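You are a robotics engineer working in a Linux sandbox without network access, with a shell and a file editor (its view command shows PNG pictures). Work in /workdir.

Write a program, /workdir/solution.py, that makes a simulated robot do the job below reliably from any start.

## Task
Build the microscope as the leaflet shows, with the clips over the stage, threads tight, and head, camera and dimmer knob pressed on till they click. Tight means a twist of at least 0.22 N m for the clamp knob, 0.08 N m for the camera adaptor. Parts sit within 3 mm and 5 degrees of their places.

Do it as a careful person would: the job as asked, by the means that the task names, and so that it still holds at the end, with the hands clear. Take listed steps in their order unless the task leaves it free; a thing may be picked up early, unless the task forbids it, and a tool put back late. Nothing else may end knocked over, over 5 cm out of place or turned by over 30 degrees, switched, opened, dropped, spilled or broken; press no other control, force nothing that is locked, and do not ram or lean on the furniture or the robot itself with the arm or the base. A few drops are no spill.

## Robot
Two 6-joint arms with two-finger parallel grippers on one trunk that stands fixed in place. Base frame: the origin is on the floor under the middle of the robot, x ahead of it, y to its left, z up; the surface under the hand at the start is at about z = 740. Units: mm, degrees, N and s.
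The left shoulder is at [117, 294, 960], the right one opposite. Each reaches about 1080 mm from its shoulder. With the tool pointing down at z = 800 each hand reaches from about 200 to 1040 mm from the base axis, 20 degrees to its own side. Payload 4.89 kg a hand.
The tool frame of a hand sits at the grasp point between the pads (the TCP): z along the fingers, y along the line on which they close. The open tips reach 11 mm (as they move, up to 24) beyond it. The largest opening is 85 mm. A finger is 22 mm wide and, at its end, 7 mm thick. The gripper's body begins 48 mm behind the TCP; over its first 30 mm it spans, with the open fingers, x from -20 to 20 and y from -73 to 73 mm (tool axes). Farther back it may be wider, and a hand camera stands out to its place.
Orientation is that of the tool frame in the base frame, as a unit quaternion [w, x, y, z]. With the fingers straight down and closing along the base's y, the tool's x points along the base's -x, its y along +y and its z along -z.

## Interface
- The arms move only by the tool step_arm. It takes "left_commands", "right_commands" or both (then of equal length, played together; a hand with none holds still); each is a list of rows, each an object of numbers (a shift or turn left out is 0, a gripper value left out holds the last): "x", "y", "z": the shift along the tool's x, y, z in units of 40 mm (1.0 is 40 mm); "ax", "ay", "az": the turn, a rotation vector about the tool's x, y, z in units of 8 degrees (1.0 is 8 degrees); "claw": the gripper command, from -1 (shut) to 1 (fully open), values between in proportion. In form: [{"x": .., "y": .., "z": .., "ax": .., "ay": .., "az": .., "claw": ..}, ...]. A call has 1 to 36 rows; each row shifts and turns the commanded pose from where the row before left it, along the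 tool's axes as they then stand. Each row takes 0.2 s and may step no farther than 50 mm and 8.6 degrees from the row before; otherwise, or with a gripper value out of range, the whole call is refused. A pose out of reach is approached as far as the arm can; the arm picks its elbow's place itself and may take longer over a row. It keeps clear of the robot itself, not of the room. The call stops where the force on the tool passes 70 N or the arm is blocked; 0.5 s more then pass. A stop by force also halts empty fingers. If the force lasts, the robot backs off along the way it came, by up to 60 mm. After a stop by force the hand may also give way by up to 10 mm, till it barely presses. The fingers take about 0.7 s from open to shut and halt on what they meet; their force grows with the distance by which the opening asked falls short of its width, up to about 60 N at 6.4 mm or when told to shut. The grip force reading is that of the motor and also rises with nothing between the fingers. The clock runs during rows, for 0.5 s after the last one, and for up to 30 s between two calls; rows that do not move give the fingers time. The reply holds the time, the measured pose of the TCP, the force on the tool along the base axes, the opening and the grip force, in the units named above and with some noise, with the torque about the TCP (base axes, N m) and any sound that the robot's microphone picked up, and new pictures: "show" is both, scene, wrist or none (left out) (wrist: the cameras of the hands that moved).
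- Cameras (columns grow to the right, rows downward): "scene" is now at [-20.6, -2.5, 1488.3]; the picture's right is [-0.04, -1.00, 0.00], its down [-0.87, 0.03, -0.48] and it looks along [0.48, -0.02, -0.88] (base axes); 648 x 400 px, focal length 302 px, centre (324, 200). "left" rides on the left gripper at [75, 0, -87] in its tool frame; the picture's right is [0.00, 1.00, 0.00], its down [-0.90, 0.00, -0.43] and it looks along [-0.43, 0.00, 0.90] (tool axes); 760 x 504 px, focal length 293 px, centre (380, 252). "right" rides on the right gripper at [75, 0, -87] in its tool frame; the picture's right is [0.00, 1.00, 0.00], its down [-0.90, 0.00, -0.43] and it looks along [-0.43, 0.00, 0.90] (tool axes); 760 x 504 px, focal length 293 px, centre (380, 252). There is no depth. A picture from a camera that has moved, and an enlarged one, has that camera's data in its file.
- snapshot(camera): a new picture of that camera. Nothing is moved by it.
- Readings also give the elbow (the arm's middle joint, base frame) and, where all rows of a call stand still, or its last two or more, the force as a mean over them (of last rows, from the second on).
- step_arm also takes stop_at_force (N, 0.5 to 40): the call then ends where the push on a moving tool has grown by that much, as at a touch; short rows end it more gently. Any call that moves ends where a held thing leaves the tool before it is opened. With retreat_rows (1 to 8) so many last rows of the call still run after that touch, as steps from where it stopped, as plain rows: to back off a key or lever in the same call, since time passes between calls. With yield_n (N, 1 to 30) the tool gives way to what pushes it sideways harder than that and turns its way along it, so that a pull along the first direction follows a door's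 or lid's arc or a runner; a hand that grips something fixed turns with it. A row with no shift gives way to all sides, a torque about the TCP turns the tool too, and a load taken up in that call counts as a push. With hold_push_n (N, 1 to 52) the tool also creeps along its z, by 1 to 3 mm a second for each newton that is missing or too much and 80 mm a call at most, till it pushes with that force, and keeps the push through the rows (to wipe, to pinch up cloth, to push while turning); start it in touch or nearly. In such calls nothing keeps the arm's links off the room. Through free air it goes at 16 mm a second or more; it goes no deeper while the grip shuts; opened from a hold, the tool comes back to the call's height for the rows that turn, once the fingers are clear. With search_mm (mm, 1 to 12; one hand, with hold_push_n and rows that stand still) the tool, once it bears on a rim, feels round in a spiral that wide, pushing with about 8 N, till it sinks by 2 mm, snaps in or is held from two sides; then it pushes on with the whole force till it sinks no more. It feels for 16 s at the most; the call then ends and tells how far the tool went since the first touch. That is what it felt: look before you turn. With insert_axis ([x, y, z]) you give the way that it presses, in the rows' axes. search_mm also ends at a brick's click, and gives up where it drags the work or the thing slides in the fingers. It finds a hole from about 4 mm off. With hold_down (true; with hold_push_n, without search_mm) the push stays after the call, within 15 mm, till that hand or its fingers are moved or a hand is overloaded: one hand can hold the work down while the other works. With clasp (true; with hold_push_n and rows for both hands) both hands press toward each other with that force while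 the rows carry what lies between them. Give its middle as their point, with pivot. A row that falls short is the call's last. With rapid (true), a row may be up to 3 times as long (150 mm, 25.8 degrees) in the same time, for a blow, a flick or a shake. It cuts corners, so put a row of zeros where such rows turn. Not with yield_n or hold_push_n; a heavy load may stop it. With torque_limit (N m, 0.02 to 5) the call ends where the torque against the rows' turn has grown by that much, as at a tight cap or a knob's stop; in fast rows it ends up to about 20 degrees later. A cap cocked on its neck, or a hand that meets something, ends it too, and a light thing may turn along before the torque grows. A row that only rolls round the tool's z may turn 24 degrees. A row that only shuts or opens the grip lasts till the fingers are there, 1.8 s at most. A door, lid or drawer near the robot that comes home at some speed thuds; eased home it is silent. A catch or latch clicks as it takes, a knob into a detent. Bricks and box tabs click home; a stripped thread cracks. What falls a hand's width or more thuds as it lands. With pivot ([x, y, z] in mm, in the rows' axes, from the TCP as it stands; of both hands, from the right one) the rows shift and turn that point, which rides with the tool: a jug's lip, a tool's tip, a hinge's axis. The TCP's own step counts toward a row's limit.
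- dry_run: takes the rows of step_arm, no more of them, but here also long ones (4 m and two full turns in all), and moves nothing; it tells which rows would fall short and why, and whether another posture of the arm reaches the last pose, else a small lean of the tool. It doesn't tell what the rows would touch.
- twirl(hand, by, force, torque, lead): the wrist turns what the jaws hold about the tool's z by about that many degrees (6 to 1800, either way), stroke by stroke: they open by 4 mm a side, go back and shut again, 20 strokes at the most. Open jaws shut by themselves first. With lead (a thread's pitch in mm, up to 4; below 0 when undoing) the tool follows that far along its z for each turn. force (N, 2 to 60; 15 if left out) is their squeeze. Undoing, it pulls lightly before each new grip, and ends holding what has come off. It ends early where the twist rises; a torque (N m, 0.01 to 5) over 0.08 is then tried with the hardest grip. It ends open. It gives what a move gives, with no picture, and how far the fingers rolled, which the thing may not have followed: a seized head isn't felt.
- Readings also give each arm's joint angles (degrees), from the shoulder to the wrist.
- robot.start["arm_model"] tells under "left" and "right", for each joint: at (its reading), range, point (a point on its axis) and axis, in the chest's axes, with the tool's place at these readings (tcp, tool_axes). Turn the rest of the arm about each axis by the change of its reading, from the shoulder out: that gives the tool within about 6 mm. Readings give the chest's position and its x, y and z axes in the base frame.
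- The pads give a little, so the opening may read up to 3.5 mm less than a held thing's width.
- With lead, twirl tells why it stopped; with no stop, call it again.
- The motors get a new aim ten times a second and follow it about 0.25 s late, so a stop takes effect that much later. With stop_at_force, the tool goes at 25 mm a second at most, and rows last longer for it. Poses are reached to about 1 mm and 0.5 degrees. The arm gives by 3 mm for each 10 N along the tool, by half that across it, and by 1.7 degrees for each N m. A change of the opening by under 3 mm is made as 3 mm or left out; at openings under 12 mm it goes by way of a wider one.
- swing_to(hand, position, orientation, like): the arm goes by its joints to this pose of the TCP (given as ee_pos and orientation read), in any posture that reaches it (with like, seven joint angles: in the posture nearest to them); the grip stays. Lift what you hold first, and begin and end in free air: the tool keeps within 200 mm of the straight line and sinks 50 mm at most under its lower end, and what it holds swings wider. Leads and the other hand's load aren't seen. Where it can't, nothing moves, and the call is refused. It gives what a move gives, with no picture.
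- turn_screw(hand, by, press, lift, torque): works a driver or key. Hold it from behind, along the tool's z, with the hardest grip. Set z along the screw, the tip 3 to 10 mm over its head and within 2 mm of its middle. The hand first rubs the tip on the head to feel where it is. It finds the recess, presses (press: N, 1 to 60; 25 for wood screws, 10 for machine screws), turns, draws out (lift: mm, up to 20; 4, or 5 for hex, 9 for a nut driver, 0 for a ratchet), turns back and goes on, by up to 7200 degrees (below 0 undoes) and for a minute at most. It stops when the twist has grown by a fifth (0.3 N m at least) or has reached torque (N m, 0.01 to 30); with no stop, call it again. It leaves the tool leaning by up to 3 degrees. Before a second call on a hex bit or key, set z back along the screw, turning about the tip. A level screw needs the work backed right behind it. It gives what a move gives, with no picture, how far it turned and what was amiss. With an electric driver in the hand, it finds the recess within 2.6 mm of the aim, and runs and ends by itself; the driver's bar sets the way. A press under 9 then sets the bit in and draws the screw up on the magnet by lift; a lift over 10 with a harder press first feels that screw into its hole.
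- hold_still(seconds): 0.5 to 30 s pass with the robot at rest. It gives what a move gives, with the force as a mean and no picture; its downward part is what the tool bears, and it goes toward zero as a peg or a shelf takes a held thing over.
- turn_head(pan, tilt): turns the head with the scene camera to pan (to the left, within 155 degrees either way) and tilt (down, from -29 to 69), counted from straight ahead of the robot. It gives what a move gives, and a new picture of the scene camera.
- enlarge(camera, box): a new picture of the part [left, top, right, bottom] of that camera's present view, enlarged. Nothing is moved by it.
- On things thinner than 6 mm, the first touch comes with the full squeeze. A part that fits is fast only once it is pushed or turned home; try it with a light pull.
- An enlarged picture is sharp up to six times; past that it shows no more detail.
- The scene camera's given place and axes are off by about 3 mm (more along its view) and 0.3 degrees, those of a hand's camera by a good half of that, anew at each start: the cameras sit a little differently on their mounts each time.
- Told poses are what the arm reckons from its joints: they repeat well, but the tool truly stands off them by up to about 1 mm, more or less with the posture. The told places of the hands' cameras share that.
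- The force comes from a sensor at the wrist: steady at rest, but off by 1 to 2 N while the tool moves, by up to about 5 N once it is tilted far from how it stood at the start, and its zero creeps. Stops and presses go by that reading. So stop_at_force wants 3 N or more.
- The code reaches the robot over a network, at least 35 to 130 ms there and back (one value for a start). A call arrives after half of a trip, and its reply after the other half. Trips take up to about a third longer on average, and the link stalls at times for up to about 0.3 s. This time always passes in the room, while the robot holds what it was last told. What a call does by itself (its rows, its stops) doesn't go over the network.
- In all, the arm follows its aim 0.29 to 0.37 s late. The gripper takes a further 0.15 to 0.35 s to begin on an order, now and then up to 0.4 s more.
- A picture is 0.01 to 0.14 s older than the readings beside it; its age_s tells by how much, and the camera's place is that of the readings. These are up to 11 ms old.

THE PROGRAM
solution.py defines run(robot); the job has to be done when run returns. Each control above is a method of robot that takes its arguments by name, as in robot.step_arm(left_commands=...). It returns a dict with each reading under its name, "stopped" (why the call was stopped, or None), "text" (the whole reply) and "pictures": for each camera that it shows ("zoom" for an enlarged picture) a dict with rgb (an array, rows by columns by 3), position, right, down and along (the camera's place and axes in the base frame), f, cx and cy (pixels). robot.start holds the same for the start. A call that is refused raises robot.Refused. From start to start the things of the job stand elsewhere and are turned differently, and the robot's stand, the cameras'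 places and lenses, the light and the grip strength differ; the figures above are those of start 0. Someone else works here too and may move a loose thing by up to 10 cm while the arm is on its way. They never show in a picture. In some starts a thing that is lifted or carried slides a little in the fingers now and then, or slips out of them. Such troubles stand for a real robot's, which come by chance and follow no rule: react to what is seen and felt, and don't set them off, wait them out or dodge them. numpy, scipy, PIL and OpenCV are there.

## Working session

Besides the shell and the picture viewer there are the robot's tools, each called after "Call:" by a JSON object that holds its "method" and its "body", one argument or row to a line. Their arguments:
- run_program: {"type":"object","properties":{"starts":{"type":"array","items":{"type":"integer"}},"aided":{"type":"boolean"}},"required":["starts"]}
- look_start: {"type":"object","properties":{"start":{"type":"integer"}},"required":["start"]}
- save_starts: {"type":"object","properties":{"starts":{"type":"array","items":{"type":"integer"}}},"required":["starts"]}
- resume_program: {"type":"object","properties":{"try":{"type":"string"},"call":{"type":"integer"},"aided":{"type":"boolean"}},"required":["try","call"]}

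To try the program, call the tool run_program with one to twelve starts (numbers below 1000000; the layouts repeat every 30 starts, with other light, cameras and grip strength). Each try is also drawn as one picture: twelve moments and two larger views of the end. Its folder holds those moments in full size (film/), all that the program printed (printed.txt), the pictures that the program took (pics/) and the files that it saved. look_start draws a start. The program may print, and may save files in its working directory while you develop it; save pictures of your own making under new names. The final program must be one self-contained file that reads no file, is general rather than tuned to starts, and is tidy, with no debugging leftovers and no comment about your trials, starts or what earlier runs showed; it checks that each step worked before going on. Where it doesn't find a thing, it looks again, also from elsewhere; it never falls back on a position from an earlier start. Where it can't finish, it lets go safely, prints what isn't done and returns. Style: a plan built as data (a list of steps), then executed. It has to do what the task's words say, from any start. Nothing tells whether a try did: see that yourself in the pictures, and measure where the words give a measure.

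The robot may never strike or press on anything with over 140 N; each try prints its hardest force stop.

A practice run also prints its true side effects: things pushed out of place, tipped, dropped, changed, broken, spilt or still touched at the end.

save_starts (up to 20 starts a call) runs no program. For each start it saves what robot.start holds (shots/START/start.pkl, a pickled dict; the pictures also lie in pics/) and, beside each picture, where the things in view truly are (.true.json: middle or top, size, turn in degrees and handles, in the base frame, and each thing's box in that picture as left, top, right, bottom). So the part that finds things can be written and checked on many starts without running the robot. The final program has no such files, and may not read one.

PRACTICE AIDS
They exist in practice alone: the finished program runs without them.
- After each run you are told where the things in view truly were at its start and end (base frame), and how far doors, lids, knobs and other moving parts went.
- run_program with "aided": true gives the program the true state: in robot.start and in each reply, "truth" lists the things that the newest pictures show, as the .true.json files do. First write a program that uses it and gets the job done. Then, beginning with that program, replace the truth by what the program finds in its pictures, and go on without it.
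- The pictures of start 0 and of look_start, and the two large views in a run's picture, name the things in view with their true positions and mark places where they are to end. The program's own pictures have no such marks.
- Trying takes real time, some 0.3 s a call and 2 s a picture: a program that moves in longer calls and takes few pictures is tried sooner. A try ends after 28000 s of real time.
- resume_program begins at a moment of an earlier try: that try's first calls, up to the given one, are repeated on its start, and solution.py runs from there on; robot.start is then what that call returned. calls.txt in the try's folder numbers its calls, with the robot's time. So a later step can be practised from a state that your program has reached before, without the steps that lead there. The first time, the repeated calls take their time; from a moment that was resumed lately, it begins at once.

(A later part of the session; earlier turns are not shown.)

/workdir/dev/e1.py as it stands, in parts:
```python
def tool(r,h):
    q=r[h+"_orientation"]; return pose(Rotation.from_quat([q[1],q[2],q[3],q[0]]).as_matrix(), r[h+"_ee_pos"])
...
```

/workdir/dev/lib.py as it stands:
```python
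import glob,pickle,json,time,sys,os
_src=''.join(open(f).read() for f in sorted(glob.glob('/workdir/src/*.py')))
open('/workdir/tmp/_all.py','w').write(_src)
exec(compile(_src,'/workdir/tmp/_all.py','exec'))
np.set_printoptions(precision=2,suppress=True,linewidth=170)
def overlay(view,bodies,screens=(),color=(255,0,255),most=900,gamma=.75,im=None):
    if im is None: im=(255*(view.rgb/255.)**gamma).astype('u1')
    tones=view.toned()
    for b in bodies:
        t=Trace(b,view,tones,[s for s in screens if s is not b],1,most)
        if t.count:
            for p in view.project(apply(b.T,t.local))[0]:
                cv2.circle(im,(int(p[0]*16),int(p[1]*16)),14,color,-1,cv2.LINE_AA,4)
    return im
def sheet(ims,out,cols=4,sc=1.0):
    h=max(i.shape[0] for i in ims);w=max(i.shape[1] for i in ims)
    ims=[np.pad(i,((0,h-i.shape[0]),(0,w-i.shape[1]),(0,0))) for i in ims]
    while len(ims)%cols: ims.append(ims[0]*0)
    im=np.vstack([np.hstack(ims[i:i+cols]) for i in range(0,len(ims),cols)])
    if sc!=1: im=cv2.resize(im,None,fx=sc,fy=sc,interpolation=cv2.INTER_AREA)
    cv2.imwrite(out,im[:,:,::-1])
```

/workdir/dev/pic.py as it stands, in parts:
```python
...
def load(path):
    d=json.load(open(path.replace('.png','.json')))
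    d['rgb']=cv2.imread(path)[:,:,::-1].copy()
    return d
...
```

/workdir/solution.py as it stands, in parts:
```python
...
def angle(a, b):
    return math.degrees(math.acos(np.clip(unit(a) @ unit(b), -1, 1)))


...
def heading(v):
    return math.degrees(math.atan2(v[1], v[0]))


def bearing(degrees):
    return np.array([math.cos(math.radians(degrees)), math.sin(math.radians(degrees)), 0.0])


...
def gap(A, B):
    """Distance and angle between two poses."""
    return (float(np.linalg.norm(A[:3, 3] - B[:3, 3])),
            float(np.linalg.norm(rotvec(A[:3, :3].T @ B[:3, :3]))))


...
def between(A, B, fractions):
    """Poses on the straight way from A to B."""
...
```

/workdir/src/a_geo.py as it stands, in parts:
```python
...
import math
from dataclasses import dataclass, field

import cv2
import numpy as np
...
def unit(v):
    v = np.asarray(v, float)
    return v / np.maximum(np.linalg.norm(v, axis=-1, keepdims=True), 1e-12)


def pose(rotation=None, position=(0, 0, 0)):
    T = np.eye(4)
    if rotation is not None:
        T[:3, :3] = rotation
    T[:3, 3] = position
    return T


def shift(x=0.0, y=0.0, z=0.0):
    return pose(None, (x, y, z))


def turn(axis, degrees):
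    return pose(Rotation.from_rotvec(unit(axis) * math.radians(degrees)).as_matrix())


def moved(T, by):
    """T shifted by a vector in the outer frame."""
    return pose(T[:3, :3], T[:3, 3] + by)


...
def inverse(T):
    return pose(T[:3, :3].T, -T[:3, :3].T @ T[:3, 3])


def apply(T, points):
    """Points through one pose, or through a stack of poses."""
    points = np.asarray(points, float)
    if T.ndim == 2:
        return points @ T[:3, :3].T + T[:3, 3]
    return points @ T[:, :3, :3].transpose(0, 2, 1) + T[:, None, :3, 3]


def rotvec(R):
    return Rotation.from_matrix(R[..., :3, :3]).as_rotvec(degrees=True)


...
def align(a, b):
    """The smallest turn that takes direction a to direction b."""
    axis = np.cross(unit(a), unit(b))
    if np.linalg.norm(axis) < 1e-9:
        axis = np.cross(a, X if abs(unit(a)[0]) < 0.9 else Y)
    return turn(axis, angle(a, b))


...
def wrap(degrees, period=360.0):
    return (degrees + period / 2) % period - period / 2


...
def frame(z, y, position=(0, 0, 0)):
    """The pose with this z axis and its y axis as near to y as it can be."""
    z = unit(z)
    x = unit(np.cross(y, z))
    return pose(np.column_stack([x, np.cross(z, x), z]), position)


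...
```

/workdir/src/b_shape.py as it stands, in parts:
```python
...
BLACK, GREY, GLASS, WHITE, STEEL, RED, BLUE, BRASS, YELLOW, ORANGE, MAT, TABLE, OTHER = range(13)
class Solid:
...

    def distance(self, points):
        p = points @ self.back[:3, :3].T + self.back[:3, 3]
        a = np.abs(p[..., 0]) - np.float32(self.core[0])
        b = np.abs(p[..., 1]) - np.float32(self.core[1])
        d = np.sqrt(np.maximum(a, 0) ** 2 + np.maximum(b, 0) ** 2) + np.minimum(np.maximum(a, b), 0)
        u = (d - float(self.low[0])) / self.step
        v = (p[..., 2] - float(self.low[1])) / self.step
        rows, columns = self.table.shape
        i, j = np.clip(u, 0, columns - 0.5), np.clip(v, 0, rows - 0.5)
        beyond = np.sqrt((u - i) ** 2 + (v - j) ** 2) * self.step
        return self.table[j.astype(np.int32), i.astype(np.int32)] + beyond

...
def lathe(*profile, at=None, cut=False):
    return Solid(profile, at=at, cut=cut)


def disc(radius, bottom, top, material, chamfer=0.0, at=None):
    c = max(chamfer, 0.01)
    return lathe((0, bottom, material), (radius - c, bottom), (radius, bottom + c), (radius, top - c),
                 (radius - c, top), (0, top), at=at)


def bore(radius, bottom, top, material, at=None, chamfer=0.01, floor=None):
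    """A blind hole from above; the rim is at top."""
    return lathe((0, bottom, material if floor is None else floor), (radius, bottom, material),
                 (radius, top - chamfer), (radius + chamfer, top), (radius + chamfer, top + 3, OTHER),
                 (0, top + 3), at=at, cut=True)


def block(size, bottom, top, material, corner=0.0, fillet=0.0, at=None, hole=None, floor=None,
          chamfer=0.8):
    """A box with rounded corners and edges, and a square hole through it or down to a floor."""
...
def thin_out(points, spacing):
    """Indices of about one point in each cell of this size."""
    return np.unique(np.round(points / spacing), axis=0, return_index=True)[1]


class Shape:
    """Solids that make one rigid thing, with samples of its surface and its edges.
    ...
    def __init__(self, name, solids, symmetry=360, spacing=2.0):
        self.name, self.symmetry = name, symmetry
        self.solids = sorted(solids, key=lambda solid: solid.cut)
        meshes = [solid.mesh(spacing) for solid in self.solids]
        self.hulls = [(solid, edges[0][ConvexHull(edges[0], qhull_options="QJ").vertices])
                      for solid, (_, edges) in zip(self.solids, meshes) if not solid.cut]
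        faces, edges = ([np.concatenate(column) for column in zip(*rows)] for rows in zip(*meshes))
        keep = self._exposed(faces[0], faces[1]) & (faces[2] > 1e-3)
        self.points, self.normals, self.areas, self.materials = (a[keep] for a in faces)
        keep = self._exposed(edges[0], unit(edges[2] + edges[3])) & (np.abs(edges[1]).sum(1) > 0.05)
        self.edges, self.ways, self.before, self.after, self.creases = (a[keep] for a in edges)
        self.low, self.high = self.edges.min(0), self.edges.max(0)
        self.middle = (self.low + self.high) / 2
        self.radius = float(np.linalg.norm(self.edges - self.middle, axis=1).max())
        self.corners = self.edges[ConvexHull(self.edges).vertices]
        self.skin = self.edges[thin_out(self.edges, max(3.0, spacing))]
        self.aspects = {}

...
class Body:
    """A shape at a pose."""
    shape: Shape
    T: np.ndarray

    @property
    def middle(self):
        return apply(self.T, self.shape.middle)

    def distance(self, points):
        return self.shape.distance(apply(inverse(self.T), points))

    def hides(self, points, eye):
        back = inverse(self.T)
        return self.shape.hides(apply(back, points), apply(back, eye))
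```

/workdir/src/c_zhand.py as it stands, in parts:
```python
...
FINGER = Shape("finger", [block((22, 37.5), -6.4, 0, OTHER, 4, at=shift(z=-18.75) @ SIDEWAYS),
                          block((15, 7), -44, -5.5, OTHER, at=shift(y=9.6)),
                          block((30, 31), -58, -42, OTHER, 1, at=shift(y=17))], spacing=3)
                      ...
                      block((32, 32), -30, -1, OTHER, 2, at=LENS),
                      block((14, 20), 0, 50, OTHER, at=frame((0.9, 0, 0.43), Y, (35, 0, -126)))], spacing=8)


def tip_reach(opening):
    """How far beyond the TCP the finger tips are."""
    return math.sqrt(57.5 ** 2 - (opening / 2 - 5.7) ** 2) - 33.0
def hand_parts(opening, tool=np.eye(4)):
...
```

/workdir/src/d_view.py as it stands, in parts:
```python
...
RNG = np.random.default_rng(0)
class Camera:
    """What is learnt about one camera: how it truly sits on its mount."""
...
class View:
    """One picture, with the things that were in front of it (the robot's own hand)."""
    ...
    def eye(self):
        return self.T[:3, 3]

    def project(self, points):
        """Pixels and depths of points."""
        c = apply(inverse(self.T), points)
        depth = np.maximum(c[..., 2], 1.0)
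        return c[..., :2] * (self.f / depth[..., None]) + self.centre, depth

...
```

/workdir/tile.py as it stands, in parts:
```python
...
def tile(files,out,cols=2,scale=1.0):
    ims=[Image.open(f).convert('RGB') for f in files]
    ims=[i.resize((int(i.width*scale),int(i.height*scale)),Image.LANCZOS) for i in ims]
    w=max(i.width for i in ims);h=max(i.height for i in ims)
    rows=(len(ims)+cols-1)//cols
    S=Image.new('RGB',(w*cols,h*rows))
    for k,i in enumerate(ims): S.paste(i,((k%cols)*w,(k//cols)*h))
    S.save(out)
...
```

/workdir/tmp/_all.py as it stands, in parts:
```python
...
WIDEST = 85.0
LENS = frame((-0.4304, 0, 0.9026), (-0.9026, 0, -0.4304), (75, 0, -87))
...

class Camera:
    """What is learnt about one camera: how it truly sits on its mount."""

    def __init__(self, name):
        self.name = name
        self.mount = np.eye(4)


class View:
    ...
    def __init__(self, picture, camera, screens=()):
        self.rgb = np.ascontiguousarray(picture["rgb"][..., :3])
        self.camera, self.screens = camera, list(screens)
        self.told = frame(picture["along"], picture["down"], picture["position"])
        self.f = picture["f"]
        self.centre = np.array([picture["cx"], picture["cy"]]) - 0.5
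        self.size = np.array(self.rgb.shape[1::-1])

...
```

View /workdir/tmp/b.png

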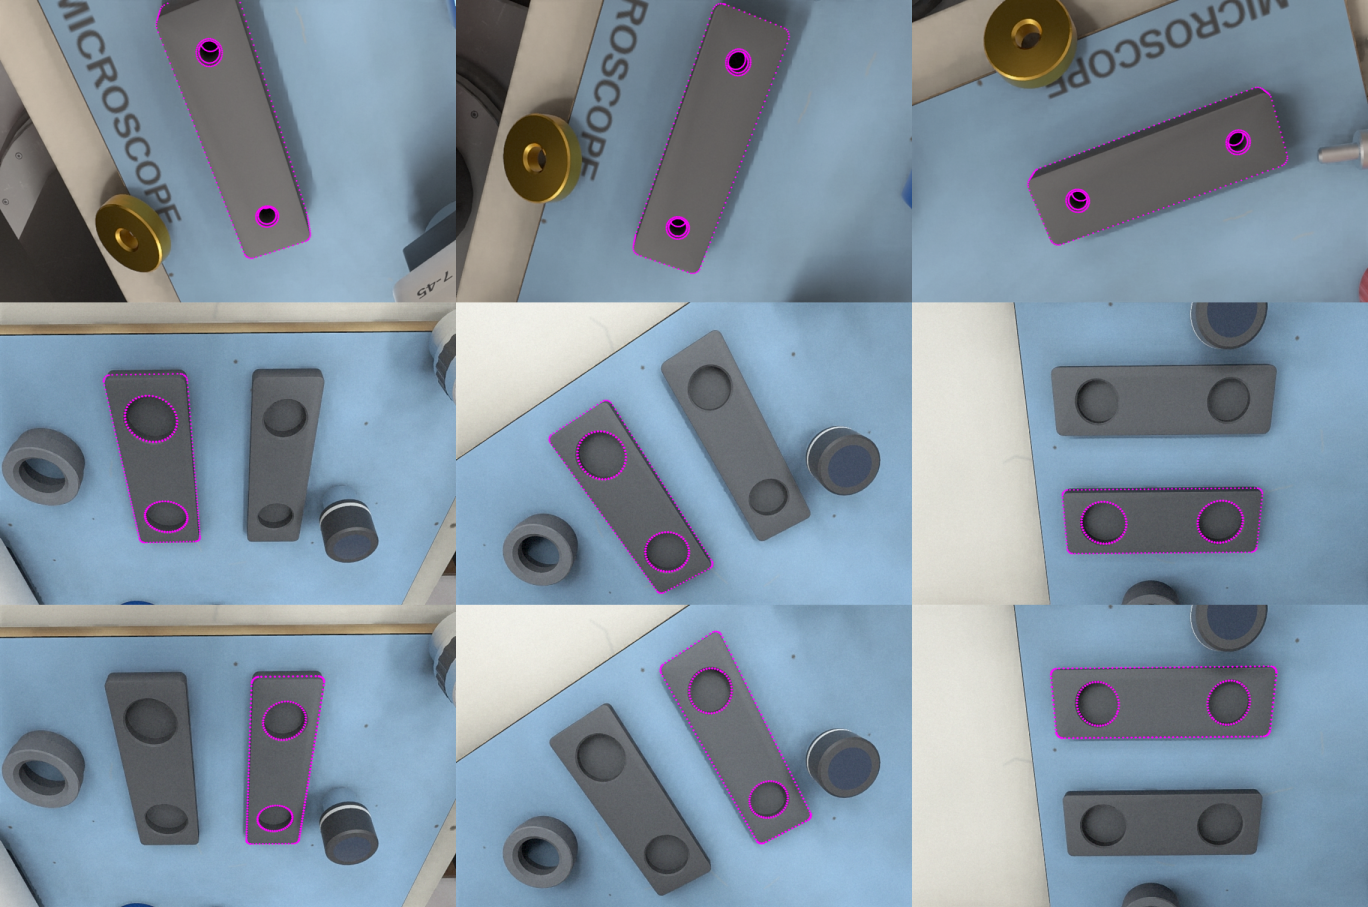

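```bash
cd /workdir; git init -q . 2>/dev/null; which git; cat > src/c_kit.py <<'E'


# ---------------------------------------------------------------------------
# The kit. Each part stands on z = 0 as it does in the finished microscope;
# x runs from the stage to the column, y to the left.
# ---------------------------------------------------------------------------

SIDEWAYS = turn(X, 90)      # takes a solid's z to -y
DECK = 21.0                 # the top of the base plate
COLUMN = 95.0               # from the optical axis to the column
CLIP_HOLES = ((25.0, 50.0), (25.0, -50.0))
DIMMER_PIN = (-55.0, -50.0)
TUBE_HOLES = ((-22.0, 34.0), (-22.0, -34.0))
PHOTO_PORT = 15.5           # from the optical axis to the head's threaded stud


def sleeve(height, material, x=0.0):
    return block((34, 34), 0, height, material, 2.5, 2, shift(x), hole=22.6, chamfer=1.2)


def rack(name, size, height, radius, depth):
    return Shape(name, [block(size, 0, height, GREY, 3, 1),
                        *(bore(radius, height - depth, height, BLACK, shift(0, y), 0.6) for y in (30, -30))], 180)


def make_kit():
    shapes = [
        Shape("base", [
            block((210, 150), 0, DECK, WHITE, 7.5, 2, shift(25)),
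            block((22, 22), DECK - 1, DECK + 120, STEEL, 1, 1, shift(COLUMN)),
            disc(4, DECK + 119, DECK + 140, STEEL, 0.8, shift(COLUMN)),
            disc(3, DECK - 1, DECK + 10, STEEL, 0.6, shift(*DIMMER_PIN)),
            bore(28.5, DECK - 3, DECK, WHITE),
            *(bore(3.3, DECK - 15, DECK, BLACK, shift(*hole), 0.6) for hole in CLIP_HOLES)], spacing=3),
        Shape("dimmer knob", [lathe(
            (0, 10, BLACK), (3.1, 10), (3.1, 0), (9.5, 0), (10, 0.5), (10, 14.3), (9.3, 15),
            (8.1, 15, YELLOW), (0, 15))], 0),
        Shape("stage plate", [disc(28, 0, 12, BLACK, 0.7)], 0),
        Shape("stage clip", [
            lathe((0, 0, STEEL), (2.1, 0), (3, 0.9), (3, 14), (6.5, 14), (7, 14.5), (7, 26.2), (7.2, 26.3),
                  (7.2, 35.3), (6.4, 36), (0, 36)),
            block((36, 8.6), 23.1, 24.3, STEEL, at=shift(22))], spacing=1.5),
        Shape("long spacer", [sleeve(40, BLACK)], 90),
        Shape("ring light", [
            lathe((18.3, 0, WHITE), (28.7, 0), (28.7, 3.8, BLACK), (28.7, 11.2), (27.9, 12), (19.1, 12),
                  (18.3, 11.2)),
            block((56, 22), 0, 12, BLACK, 1, 1, shift(52)), sleeve(28, BLACK, COLUMN)]),
        Shape("short spacer", [sleeve(16, BLUE)], 90),
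        Shape("focus arm", [
            block((54.4, 54.4), 0, 20, WHITE, 5.5, 2.5, hole=40.6, chamfer=1.2),
            block((58, 28), 0, 20, WHITE, 2, 2, shift(52.5)), sleeve(36, WHITE, COLUMN),
            *(disc(12.2, 16, 28, BLACK, 1, shift(COLUMN, 0, 18) @ turn(X, side)) for side in (90, -90))]),
        Shape("column washer", [lathe(
            (5.4, 0, BRASS), (15.3, 0), (15.9, 0.6), (15.9, 7.4), (15.3, 8), (5.4, 8), (4.4, 7), (4.4, 1))], 0),
        Shape("clamp knob", [lathe(
            (0, 15, RED), (4.25, 15), (4.25, 1.2), (5.4, 0), (16.2, 0), (16.85, 0.6), (16.85, 19.4), (16.2, 20),
            (0, 20))], 0),
        Shape("zoom body", [
            disc(17, 0, 12, STEEL, 1), block((40, 40), 11, 41, BLACK, 2, 1.5),
            block((54, 54), 40, 74, WHITE, 5, 3.5, hole=30.6, floor=61), disc(13, 60, 61.4, GLASS),
            disc(12.3, 26, 38, ORANGE, 1, shift(0, 0, 58) @ SIDEWAYS)]),
        Shape("head", [
            block((30, 30), 0, 11, STEEL, 2, 1), block((44, 40), 10, 40.5, WHITE, 4, 2, shift(12.5)),
            block((36.4, 105), 10, 40.5, WHITE, 5, 2, shift(-21.8)),
            disc(5.9, 40, 49, STEEL, 0.8, shift(PHOTO_PORT)),
            *(bore(11.25, 22.5, 40.5, WHITE, shift(*hole), 0.8, GLASS) for hole in TUBE_HOLES)]),
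        Shape("camera adaptor", [lathe(
            (0, 12, STEEL), (6, 12), (6, 0.8), (6.8, 0), (13.5, 0), (14, 0.5), (14, 23.5), (13.5, 24),
            (8, 24, BLACK), (8, 33), (7, 34), (5, 34, GLASS), (0, 34))], 0),
        Shape("camera", [lathe(
            (0, 12, BLUE), (8.25, 12), (8.25, 0), (17.3, 0), (18, 0.7), (18, 24, BLACK), (18, 29, BLUE),
            (18, 34.6), (16.5, 36.1), (12, 36.1, BLACK), (0, 36.1))], 0),
        Shape("eye tube", [lathe(
            (0, 0, STEEL), (10, 0), (11, 1), (11, 16), (13.3, 16), (14, 16.7), (14, 20, BLACK),
            (14, 29.5, STEEL), (14, 37.4), (13.4, 38), (10.3, 38), (9.3, 37), (9.3, 22.5),
            (8, 22.5, GLASS), (0, 22.5))], 0),
        Shape("eyepiece", [lathe(
            (0, 0, STEEL), (8, 0), (9, 1), (9, 15, BLACK), (12, 15), (13, 16), (13, 19, WHITE),
            (13, 21, BLACK), (13, 36.1), (12, 37.1), (9, 37.1, GLASS), (0, 37.1))], 0),
        Shape("eye cup", [lathe(
            (13.35, 0, GREY), (16.4, 0), (16.4, 8), (17.5, 8.1), (17.5, 17.4), (16.9, 18), (12.5, 18), (10.5, 16),
            (10.5, 10), (13.35, 10))], 0),
        rack("clip rack", (26, 90), 16, 3.35, 15),
        rack("tube rack", (35, 101), 6, 11.5, 4),
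        rack("eyepiece rack", (31, 101), 6, 9.5, 4),
        Shape("head rack", [block((48, 48), 0, 12, GREY, 3, 1, hole=31, floor=4)], 90),
        Shape("scrap tray", [block((100, 90), 0, 25, RED, 8, 1, hole=84, floor=2)], 180, spacing=3),
        Shape("mat", [block((542, 628), -10, 0, MAT)], spacing=12),
        Shape("leaflet", [block((305, 424), -5, 0, OTHER, at=shift(152.5))], spacing=12),
    ]
    return {shape.name: shape for shape in shapes}


KIT = make_kit()
E
python - <<'E'
import re
p='/workdir/src/b_shape.py';s=open(p).read()
s=s.replace("""        self.skin = self.edges[thin_out(self.edges, max(3.0, spacing))]
""","""        skin = np.concatenate([self.edges[self.creases], self.edges, self.points])
        self.skin = skin[thin_out(skin, max(4.0, 1.3 * spacing))]
""")
s=s.replace('''    def distance(self, points):
        return self.shape.distance(apply(inverse(self.T), points))
''','''    @property
    def skin(self):
        return apply(self.T, self.shape.skin)

    @property
    def bounds(self):
        corners = apply(self.T, self.shape.corners)
        return corners.min(0), corners.max(0)

    def distance(self, points):
        return self.shape.distance(apply(inverse(self.T), points))
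''')
s+='''

def clearance(points, radii, bodies, far=30.0):
    """For each set of balls (sets x balls x 3), its distance from the bodies, up to far."""
    least = np.full(len(points), far)
    radii = np.broadcast_to(radii, points.shape[1])
    reach = far + radii.max()
    low, high = points.min(1) - reach, points.max(1) + reach
    for body in bodies:
        lowest, highest = body.bounds
        sets = np.flatnonzero(((low < highest) & (high > lowest)).all(1))
        if len(sets):
            off = np.abs(points[sets] - (lowest + highest) / 2) - (highest - lowest) / 2
            i, j = np.nonzero(np.maximum(np.maximum(off[..., 0], off[..., 1]), off[..., 2]) - radii
                              < least[sets, None])
            np.minimum.at(least, sets[i], body.distance(points[sets[i], j]) - radii[j])
    return least
'''
open(p,'w').write(s)
E
git mv -k src/c_zhand.py src/d_arm.py 2>/dev/null; [ -f src/c_zhand.py ] && mv src/c_zhand.py src/d_arm.py; mv src/d_view.py src/e_view.py
cat >> src/d_arm.py <<'E'


@cache
def hand_skin(opening):
    """Points on the gripper, and how far clear of things each is to stay."""
    parts = hand_parts(opening)
    return (np.concatenate([part.skin for part in parts]),
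            np.concatenate([np.full(len(part.shape.skin), 0.0 if part.shape is FINGER else 3.0) for part in parts]))


# ---------------------------------------------------------------------------
# An arm's joints and links
# ---------------------------------------------------------------------------

class Chain:
    """The six joints of an arm, from the robot's own account of them."""
    FOLDED = 146.0      # the elbow's angle beyond which the arm comes too near itself

    def __init__(self, model, chest):
        self.moving = [i for i, axis in enumerate(model["axis"]) if any(axis)]
        self.rest, self.limits = (np.array(model[key], float)[self.moving] for key in ("at", "range"))
        self.limits[2, 1] = self.FOLDED
        self.limits[4] = 20, 160
        self.points = p = apply(chest, np.array(model["point"])[self.moving])
        self.axes = a = unit(np.array(model["axis"])[self.moving] @ chest[:3, :3].T)
        self.tool = chest @ frame(model["tool_axes"][2], model["tool_axes"][1], model["tcp"])
        inward, down = unit(p[1] - p[0]), self.tool[:3, 2]
        elbow = p[2] + ((p[1] - p[2]) @ inward) * inward
        wrist = p[5] - 100 * down
        links = [(0, p[0] - 165 * Z, p[0] + 65 * Z, 62), (0, p[0], p[1] + 70 * inward, 62),
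                 (1, p[1], elbow, 56), (1, p[2] - 55 * inward, elbow + 70 * inward, 62),
                 (2, p[2], p[3], 42), (2, p[3] - 62 * inward, p[3] + 70 * inward, 42),
                 (3, p[4] - 55 * unit(wrist - p[4]), wrist, 42), (4, wrist - 55 * down, p[5], 42)]
        self.links = [(joint, Shape("link", [disc(r, 0, np.linalg.norm(end - start), OTHER, 8)], spacing=25),
                       moved(align(Z, end - start), start)) for joint, start, end, r in links]
        balls = []
        for joint, start, end, r in links:
            inset = 0.5 * r * unit(end - start)
            count = math.ceil(np.linalg.norm(end - start) / r) + 1
            balls += [(joint, *centre, r + 3) for centre in np.linspace(start + inset, end - inset, count)]
        balls = np.array(balls)
        self.ball_joints, self.ball_centres, self.ball_radii = balls[:, 0].astype(int), balls[:, 1:4], balls[:, 4]

    def frames(self, q):
        """For each set of joint angles, how each link has moved from the rest posture."""
        F = np.zeros((len(q), 6, 4, 4))
        turns = Rotation.from_rotvec(((q - self.rest)[..., None] * self.axes).reshape(-1, 3), degrees=True)
        F[..., :3, :3] = turns.as_matrix().reshape(-1, 6, 3, 3)
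        F[..., :3, 3] = self.points - (F[..., :3, :3] @ self.points[..., None])[..., 0]
        F[..., 3, 3] = 1
        for k in range(1, 6):
            F[:, k] = F[:, k - 1] @ F[:, k]
        return F

    def forward(self, q):
        return self.frames(q)[:, 5] @ self.tool

    def _guess(self, poses):
        q = np.tile([self.rest[0], 10.0, 110.0, 120.0, 90.0, 0.0], (len(poses), 1))
        now, wanted = (apply(T, [[0, 0, -240]])[:, 0] - self.points[0] for T in (self.forward(q), poses))
        swing = np.degrees(np.arctan2(wanted[:, 1], wanted[:, 0]) - np.arctan2(now[:, 1], now[:, 0]))
        q[:, 0] += wrap(swing) * self.axes[0, 2]
        R = self.forward(q)[:, :3, :3].transpose(0, 2, 1) @ poses[:, :3, :3]
        roll = np.degrees(np.arctan2(R[:, 1, 0] - R[:, 0, 1], R[:, 0, 0] + R[:, 1, 1]))
        q[:, 5] = roll * np.sign(self.axes[5] @ self.tool[:3, 2])
        return q

    def solve(self, poses, spare=3.0):
        """Joint angles (elbow up, wrist down) for tool poses, and whether they are within limits."""
        q = self._guess(poses)
        for _ in range(14):
            F = self.frames(q)
            T = F[:, 5] @ self.tool
            miss = np.concatenate([poses[:, :3, 3] - T[:, :3, 3], 300 * np.radians(
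                rotvec(poses[:, :3, :3] @ T[:, :3, :3].transpose(0, 2, 1)))], 1)
            if np.abs(miss).max() < 0.01:
                break
            axes = (F[..., :3, :3] @ self.axes[..., None])[..., 0]
            points = (F[..., :3, :3] @ self.points[..., None])[..., 0] + F[..., :3, 3]
            J = np.concatenate([np.cross(axes, T[:, None, :3, 3] - points), 300 * axes], 2)
            step = np.degrees(np.linalg.solve(J @ J.transpose(0, 2, 1) + 20 * np.eye(6), J @ miss[..., None]))[..., 0]
            q = q + step * np.minimum(1, 25 / (np.abs(step).max(1, keepdims=True) + 1e-9))
        q[:, 5] = wrap(q[:, 5])
        within = ((q > self.limits[:, 0] + spare) & (q < self.limits[:, 1] - spare)).all(1)
        return q, within & (np.abs(miss).max(1) < 0.5)

    def balls(self, q):
        F = self.frames(q)[:, self.ball_joints]
        return (F[..., :3, :3] @ self.ball_centres[..., None])[..., 0] + F[..., :3, 3]

    def self_clearance(self, balls, poses):
        """How far the wrist and the gripper are from the arm's own shoulder, upper arm and forearm."""
        hand = apply(poses, HAND_BALLS[:, :3])
        joints = self.ball_joints

        def least(centres, radii, others):
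            apart = np.linalg.norm(centres[:, :, None] - balls[:, None, others], axis=3)
            return (apart - radii[:, None] - self.ball_radii[others]).min((1, 2))

        return np.minimum(least(hand, HAND_BALLS[:, 3], joints <= 2),
                          least(balls[:, joints >= 3], self.ball_radii[joints >= 3], joints <= 1))

    def bodies(self, q):
        F = self.frames(q[None])[0]
        return [Body(shape, F[joint] @ T) for joint, shape, T in self.links]
E
python - <<'E'
p='/workdir/src/d_arm.py';s=open(p).read()
s=s.replace('''spacing=8)


def tip_reach''','''spacing=8)
HAND_BALLS = np.array([(0, 0, -105, 50), (0, 35, -50, 40), (0, -35, -50, 40), (0, 0, 0, 45), (78, 0, -98, 26)], float)


def tip_reach''')
open(p,'w').write(s)
p='/workdir/src/a_geo.py';s=open(p).read()
s=s.replace("from dataclasses import dataclass, field\n","from dataclasses import dataclass, field\nfrom functools import cache, cached_property\n")
open(p,'w').write(s)
E
cat > dev/t.py <<'E'
exec(open('/workdir/dev/lib.py').read())
s=pickle.load(open('shots/0/start.pkl','rb'))
chest=pose(np.array(s['chest axes']).T,s['chest position'])
ims=[]
v=View(s['pictures']['scene'],Camera('scene'));B=[]
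for h in ('left','right'):
    c=Chain(s['arm_model'][h],chest)
    q0=np.array(s[h+'_joint angles'])[c.moving]
    T=c.forward(q0[None]);print(T[0,:3,3],s[h+'_ee_pos'],c.solve(T))
    P=np.array([moved(turn(Z,RNG.uniform(0,360))@turn(Y,180+RNG.uniform(-50,50)),[RNG.uniform(200,650),RNG.uniform(-400,400),RNG.uniform(760,1000)]) for _ in range(500)])
    t=time.time();q,ok=c.solve(P);print(ok.mean(),time.time()-t,(np.abs(c.forward(q)-P).max((1,2))<.1).mean());b=c.balls(q);print(b.shape,np.percentile(c.self_clearance(b,P)[ok],[1,5,25,50]))
    B+=c.bodies(q0)+hand_parts(85,T[0])
print(len(hand_skin(30)[0]),[len(k.skin) for k in KIT.values()])
im=cv2.resize(v.rgb,None,fx=2,fy=2)
for b in B:
    p,d=v.project(apply(b.T,b.shape.corners))
    cv2.polylines(im,[cv2.convexHull((p[d>5]*2).astype('i4'))],True,(255,0,255)) if (d>5).sum()>3 else 0
sheet([im],'tmp/a.png',1)
E
python dev/t.py
```

```text
[ 527.93  483.51 1090.51] [527.8, 483.3, 1089.8] (array([[-24.2,  -4.9, 102.4,  97.6,  90. , -24.2]]), array([ True]))
0.75 0.018711566925048828 0.916
(500, 51, 3) [32.56 48.7  72.16 90.59]
[ 556.51  -70.81 1027.21] [556.4, -70.8, 1027.2] (array([[ 22.4,  15.4,  89.5, 105. ,  90.1,  22.3]]), array([ True]))
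0.75 0.018148422241210938 0.924
(500, 51, 3) [22.89 46.48 72.74 89.56]
1867 [5620, 114, 434, 162, 616, 1092, 280, 1602, 176, 298, 1356, 1612, 306, 450, 374, 250, 256, 526, 558, 562, 498, 1403, 2870, 609]which: no git in (/usr/local/sbin:/usr/local/bin:/usr/sbin:/usr/bin:/sbin:/bin)
```

View /workdir/tmp/a.png

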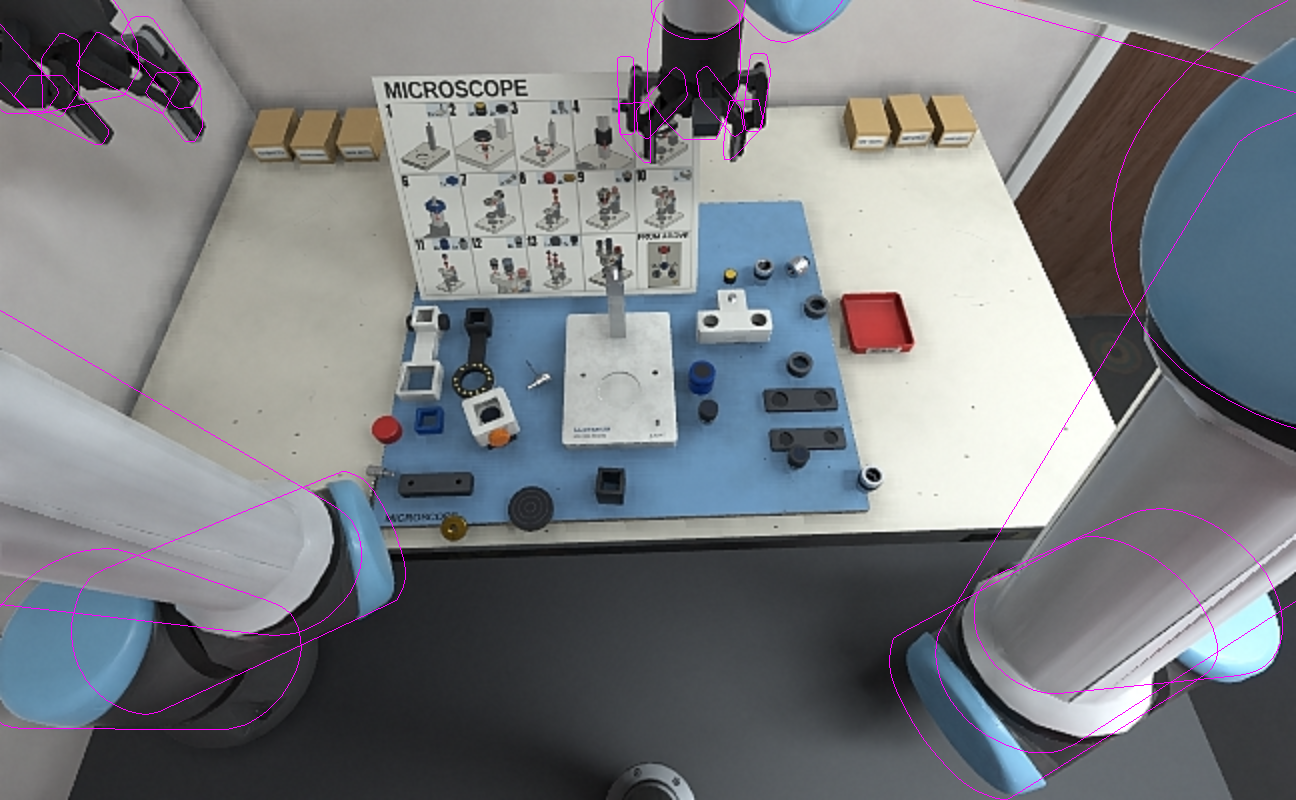

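```bash
cd /workdir; cat > dev/t.py <<'E'
exec(open('/workdir/dev/lib.py').read())
for k in range(0,20,3):
    s=pickle.load(open(f'shots/{k}/start.pkl','rb'))
    o=[]
    for h in ('left','right'):
        q=s[h+'_orientation'];T=pose(Rotation.from_quat(q,scalar_first=True).as_matrix(),s[h+'_ee_pos']);p=s['pictures'][h]
        L=inverse(T)@frame(p['along'],p['down'],p['position']);o+=[L[:3,3],round(gap(L,LENS)[1],2),round(p['f']),p['rgb'].shape[:2],np.round(s[h+'_ee_pos'])]
    p=s['pictures']['scene'];print(k,*o,round(p['f']),p['position'],s['head pan, tilt'],s['chest position'])
E
python dev/t.py
cat > src/g_motion.py <<'E'


# ---------------------------------------------------------------------------
# Moving the arms
# ---------------------------------------------------------------------------

ROW_SHIFT, ROW_TURN, MOST_ROWS = 47.0, 8.2, 36


class Trouble(Exception):
    """Something did not go as planned; the message says what."""


class Dropped(Trouble):
    """The hand has lost what it held."""


def pointing(yaw, lean=0.0, position=(0, 0, 0)):
    """A tool pose with the fingers down, leaning toward where its camera looks."""
    return frame(-Z, bearing(yaw + 90), position) @ turn(Y, -lean)


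def line(A, B):
    return lambda fractions: between(A, B, fractions)


def row_lengths(poses):
    """The steps between poses, in rows at full speed."""
    shifts = np.linalg.norm(np.diff(poses[:, :3, 3], axis=0), axis=1)
    turns = np.linalg.norm(rotvec(poses[:-1, :3, :3].transpose(0, 2, 1) @ poses[1:, :3, :3]), axis=1)
    return np.maximum(shifts / ROW_SHIFT, turns / ROW_TURN) + 1e-6


def sampled(leg):
    """Fractions along a leg of a way, close enough together to check it."""
    return np.linspace(0, 1, 3 + math.ceil(4 * row_lengths(leg(np.linspace(0, 1, 9))).sum()))


def paced(leg, fractions, room):
    """The poses of a leg's rows: slow near things and at both ends."""
    lengths = row_lengths(leg(fractions))
    gone = np.cumsum(lengths) - lengths / 2
    speed = np.clip(ndimage.minimum_filter1d(room, 7)[1:] / 35, 0.25, 1.0)
    speed = np.minimum(speed, 0.3 + 0.6 * np.minimum(gone, lengths.sum() - gone))
    time = np.concatenate([[0], np.cumsum(lengths / speed)])
    return list(leg(np.interp(np.linspace(0, time[-1], math.ceil(time[-1]) + 1)[1:], time, fractions)))


class Arm:
    def __init__(self, rig, side, chain):
        self.rig, self.side, self.chain = rig, side, chain
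        self.sign = 1 if side == "left" else -1
        self.aim = self.tool
        self.load = None        # the held part and its pose in the tool's frame
        picture = rig.state["pictures"][side]
        self.camera = Camera(side, picture, inverse(self.tool))

    def read(self, key):
        return np.array(self.rig.state[f"{self.side}_{key}"], float)

    @property
    def tool(self):
        return pose(Rotation.from_quat(np.roll(self.read("orientation"), -1)).as_matrix(), self.read("ee_pos"))

    @property
    def opening(self):
        return float(np.clip(self.read("opening"), 0, WIDEST))

    @property
    def other(self):
        return next(arm for arm in self.rig.arms if arm is not self)

    def bodies(self):
        return self.chain.bodies(self.read("joint angles")[self.chain.moving]) + hand_parts(self.opening, self.tool)

    def room(self, poses, opening=None, load=None, skip=(), far=35.0, bodies=None):
        """How far hand, arm and load are from everything else at each pose; -99 where out of reach."""
        q, reached = self.chain.solve(poses)
        room = np.full(len(poses), -99.0)
        if not reached.any():
            return room
        poses, balls = poses[reached], self.chain.balls(q[reached])
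        things = [body for body in (self.rig.bodies if bodies is None else bodies) if body not in skip]
        points, radii = hand_skin(round(self.opening if opening is None else opening))
        if load is not None:
            points = np.concatenate([points, load.skin])
            radii = np.concatenate([radii, np.zeros(len(load.shape.skin))])
        far_things = [*things, *self.other.bodies()]
        moving = self.chain.ball_joints > 0
        room[reached] = np.minimum.reduce([
            clearance(apply(poses.astype(np.float32), points), radii, things + self.rig.stand, far),
            clearance(balls[:, moving], self.chain.ball_radii[moving] + 10, far_things, far),
            clearance(apply(poses, HAND_BALLS[:, :3]), HAND_BALLS[:, 3] + 10, far_things[len(things):], far),
            self.chain.self_clearance(balls, poses) - 15])
        return room

    def play(self, poses, opening=None, wait=0, **options):
        """Send the tool through poses, one a row; then wait so many rows."""
        rows = []
        for T in poses:
            step = inverse(self.aim) @ T
            rows.append(dict(zip(("x", "y", "z", "ax", "ay", "az"),
                                 map(float, [*step[:3, 3] / 40, *rotvec(step) / 8]))))
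            self.aim = T
        rows += [{} for _ in range(wait)]
        if opening is not None:
            rows[0]["claw"] = float(np.clip(2 * opening / WIDEST - 1, -1, 1))
        held = self.opening
        for first in range(0, len(rows), MOST_ROWS):
            reply = self.rig.call("step_arm", **{f"{self.side}_commands": rows[first:first + MOST_ROWS]}, **options)
            if reply["stopped"]:
                break
        if reply["stopped"] or options.keys() & {"hold_push_n", "yield_n"} or gap(self.tool, self.aim)[0] > 3:
            self.aim = self.tool
        if self.load is not None and opening is None and self.opening < held - 4:
            raise Dropped(f"the {self.load.shape.name} slipped out of the {self.side} hand")
        return reply

    def slide(self, goal, speed=50.0, **options):
        """Go straight to a pose at so many mm a second."""
        shifts, turns = gap(self.aim, goal)
        count = max(1, math.ceil(max(shifts / min(0.2 * speed, ROW_SHIFT), turns / min(0.1 * speed, ROW_TURN))))
        return self.play(between(self.aim, goal, np.arange(1, count + 1) / count), **options)

    def grip(self, opening):
        self.play([], opening, wait=4)
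        return self.opening

    def _swing(self, A, B):
        q = self.chain.solve(np.array([A, B]))[0]
        return lambda fractions: self.chain.forward(q[0] + np.asarray(fractions)[:, None] * (q[1] - q[0]))

    def route(self, goal, opening=None):
        """The rows' poses of a clear way to goal: straight there, else up, over and down."""
        start = self.aim
        opening = max(self.opening, opening or 0.0)
        ends = self.room(np.array([start, goal]), opening, self.load)
        if ends[1] < 0:
            return None
        for rise in (None, 0, 25, 60, 110, 170, 240, 320):
            A, B = (T if rise is None else moved(T, (max(start[2, 3], goal[2, 3]) + rise - T[2, 3]) * Z)
                    for T in (start, goal))
            near = rise is None and gap(start, goal)[0] < 60
            legs = [(self._swing(A, B), min(0.8 * ends.min(), 12) if near else 18),
                    (line(start, A), min(ends[0] - 1.5, 8)), (line(B, goal), min(ends[1] - 1.5, 8))]
            rows = []
            for leg, needed in legs:
                fractions = sampled(leg)
                room = self.room(leg(fractions), opening, self.load)
                if room.min() < needed:
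                    break
                rows.append(paced(leg, fractions, room) if max(gap(*leg([0, 1]))) > 0.05 else [])
            else:
                return rows[1] + rows[0] + rows[2] or [goal]
        return None

    def travel(self, goal, opening=None):
        rows = self.route(goal, opening)
        if rows is None:
            raise Trouble(f"no clear way for the {self.side} hand")
        reply = self.play(rows, opening)
        if reply["stopped"] or gap(self.tool, goal)[0] > 3:
            raise Trouble(f"the {self.side} hand was held up on its way")

    def park(self):
        goal = pointing(0, 0, (340, 370 * self.sign, 1150))
        if gap(self.aim, goal)[0] > 5:
            self.travel(goal)

    def facing(self, point, yaw, lean, distance, row=0.36):
        """The tool pose at which the camera has the point so far off, and so far down its picture."""
        T = pointing(yaw, lean)
        lens = T @ self.camera.seat
        ray = lens[:3, :3] @ unit([0, (row - 0.5) * self.camera.size[1], self.camera.f])
        return moved(T, point - distance * ray - lens[:3, 3])

    def look(self, point, span):
        return self.rig.picture(self.camera, self.tool, point, span)


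class Rig:
    """The robot, and what it knows of the things before it."""

    def __init__(self, robot):
        self.robot, self.state = robot, dict(robot.start)
        self.bodies = []
        chest = pose(np.array(self.state["chest axes"]).T, self.state["chest position"])
        self.stand = [Body(STAND, chest)]
        self.arms = [Arm(self, side, Chain(self.state["arm_model"][side], chest)) for side in ("left", "right")]
        self.head = Camera("scene", self.state["pictures"]["scene"], np.eye(4))

    def call(self, control, **arguments):
        reply = getattr(self.robot, control)(**arguments)
        self.state.update(reply)
        return reply

    def face(self, point):
        """Turn the head to a point, and give the picture."""
        way = point - self.head.seat[:3, 3]
        picture = self.call("turn_head", pan=heading(way), tilt=min(angle(way, Z) - 90, 68.0))["pictures"]["scene"]
        self.head.seat = camera_pose(picture)
        return View(picture, self.head, self.screens())

    def screens(self):
        return [body for arm in self.arms for body in arm.bodies()]

    def picture(self, camera, carrier, point, span):
        """An enlarged picture, span mm high, round a point."""
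        seen = apply(inverse(carrier @ camera.seat), point)
        size = camera.size
        half = size * np.clip(camera.f * span / max(seen[2], 1) / size[1], 1 / 6, 1) / 2
        middle = np.clip(size / 2 + camera.f * seen[:2] / max(seen[2], 1), half, size - half)
        box = [float(v) for v in (*(middle - half), *(middle + half))]
        return View(self.call("enlarge", camera=camera.name, box=box)["pictures"]["zoom"], camera, self.screens())
E
python - <<'E'
p='/workdir/src/e_view.py';s=open(p).read()
s=s.replace('''class Camera:
    """What is learnt about one camera: how it truly sits on its mount."""

    def __init__(self, name):
        self.name = name
        self.mount = np.eye(4)
''','''def camera_pose(picture):
    return frame(picture["along"], picture["down"], picture["position"])


class Camera:
    """A camera's told seat on what carries it, and how it is found to sit off that (mount)."""

    def __init__(self, name, picture, to_carrier):
        self.name, self.f = name, picture["f"]
        self.size = np.array(picture["rgb"].shape[1::-1])
        self.seat = to_carrier @ camera_pose(picture)
        self.mount = np.eye(4)
''')
s=s.replace('self.told = frame(picture["along"], picture["down"], picture["position"])','self.told = camera_pose(picture)')
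open(p,'w').write(s)
p='/workdir/src/d_arm.py';s=open(p).read()
s=s.replace('''HAND_BALLS =''','''STAND = Shape("stand", [block((300, 1100), -200, -163, OTHER, at=shift(20))], spacing=50)
HAND_BALLS =''')
open(p,'w').write(s)
E
cat > dev/build.py <<'E'
import glob,sys
s=''.join(open(f).read() for f in sorted(glob.glob('/workdir/src/*.py')))
for f in sys.argv[1:]: s+='\n\n'+open(f).read()
open('/workdir/solution.py','w').write(s);compile(s,'solution.py','exec');print(s.count('\n'),'lines')
E
cat > dev/r_survey.py <<'E'
import pickle
def run(robot):
    rig=Rig(robot);log=[];f=open('log.txt','w')
    def keep(kind,v): log.append(dict(kind=kind,cam=v.camera.name,rgb=v.rgb,told=v.told,f=v.f,centre=v.centre,state={k:x for k,x in rig.state.items() if k not in('pictures','text','truth')}))
    for arm in rig.arms:
        arm.slide(moved(arm.aim,max(0,1150-arm.aim[2,3])*Z),200)
    for arm in rig.arms: arm.park()
    v=rig.face(np.array([430,0,750.]));keep('scene',v)
    r,g,b=v.rgb.astype(float).transpose(2,0,1)
    m=((b>1.25*r)&(g>1.08*r)&(b>50)).astype('u1')
    n,lab,st,c=cv2.connectedComponentsWithStats(m);k=lab[150:260,250:400];k=np.bincount(k[k>0]).argmax()
    yy,xx=np.nonzero(lab==k);d=np.column_stack([(xx-v.centre[0])/v.f,(yy-v.centre[1])/v.f,np.ones(len(xx))])@v.T[:3,:3].T
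    P=v.eye+d*((750-v.eye[2])/d[:,2:])
    O=np.array([np.percentile(P[:,0],.5)+168,np.percentile(P[:,1],.5)+316,750]);print(O)
    rig.bodies+=[Body(KIT['base'],shift(*O)),Body(KIT['mat'],shift(*O)@shift(102,-4)),Body(KIT['leaflet'],shift(*O)@shift(179,88)@turn(Y,-57)),
      Body(Shape('wall',[block((2000,100),0,1500,OTHER)],spacing=300),shift(*O)@shift(0,690+50-20,-200))]
    for dx in (-70,170):
        for dy in (-240,240):
            keep('tile',rig.picture(rig.head,np.eye(4),O+[dx,dy,0],340))
    for arm in rig.arms:
        s=arm.sign
        for dx,dy,yaw in ((20,110,-90*s),(40,300,-90*s),(-60,300,0),(-40,120,0),(40,330,90*s),(30,120,90*s)):
            pt=O+[dx,dy*s,10]
            C=np.array([arm.facing(pt,yaw+dyaw,lean,d) for d in (310,350) for dyaw in (0,20,-20) for lean in (0,10,-10)])
            room=arm.room(C);i=np.argmax(room>20)
            try:
                if room[i]<=20: raise Trouble('none')
                arm.travel(C[i]);keep('wrist',arm.look(pt,330))
                print(arm.side,dx,dy,i,rig.state['t'],np.round(arm.tool[:3,3]-arm.aim[:3,3],2),np.round(rotvec(arm.tool[:3,:3]@arm.aim[:3,:3].T),2),file=f)
            except Trouble as e: print(arm.side,dx,dy,yaw,e,rig.state['stopped'])
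        arm.park()
    pickle.dump((O,log),open('log.pkl','wb'))
E
python dev/build.py dev/r_survey.py
```

```text
0 [ 75.7  -0.2 -87. ] 0.02 293 (504, 760) [ 528.  483. 1090.] [ 76.05   0.78 -87.41] 0.06 293 (504, 760) [ 556.  -71. 1027.] 302 [ -20.6   -2.5 1488.3] [-2.2, 61.1] [-0.0, 0.1, 960.1]
3 [ 75.1   0.4 -87.2] 0.1 293 (504, 760) [ 514.  224. 1109.] [ 73.8   0.8 -87.1] 0.12 293 (504, 760) [ 552. -231. 1008.] 242 [ -16.5  -16.1 1494.7] [-13.0, 55.7] [-0.0, 0.0, 960.0]
6 [ 76.1   0.4 -86.9] 0.07 293 (504, 760) [ 538.  157. 1059.] [ 75.5   1.8 -86.6] 0.06 293 (504, 760) [ 556. -300. 1040.] 313 [ -12.7  -10.  1498. ] [-7.8, 53.2] [-0.2, -0.2, 960.0]
9 [ 75.6   -0.55 -87.  ] 0.19 293 (504, 760) [ 546.  129. 1047.] [ 76.2   0.4 -86.9] 0.09 293 (504, 760) [ 657. -468. 1041.] 258 [ -16.7   -3.4 1492.4] [-2.8, 57.6] [-0.1, -0.1, 959.9]
12 [ 74.3  -0.5 -86.8] 0.08 293 (504, 760) [ 532.  176. 1038.] [ 75.7   -1.85 -86.7 ] 0.09 293 (504, 760) [ 641. -317. 1054.] 277 [ -20.1    2.2 1488.8] [1.9, 60.6] [-0.1, -0.2, 960.1]
15 [ 75.4   1.  -87. ] 0.07 293 (504, 760) [ 626.  240. 1068.] [ 74.    1.2 -86.9] 0.04 293 (504, 760) [ 585. -160. 1093.] 327 [ -14.4   -0.3 1495. ] [-0.2, 55.5] [-0.1, -0.1, 960.1]
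18 [ 75.2    0.58 -87.1 ] 0.08 293 (504, 760) [ 633.  313. 1040.] [ 73.9    0.82 -87.  ] 0.14 293 (504, 760) [ 523. -200. 1057.] 279 [ -16.7  -10.7 1493.3] [-8.7, 56.8] [-0.1, -0.0, 959.9]
1053 lines
```

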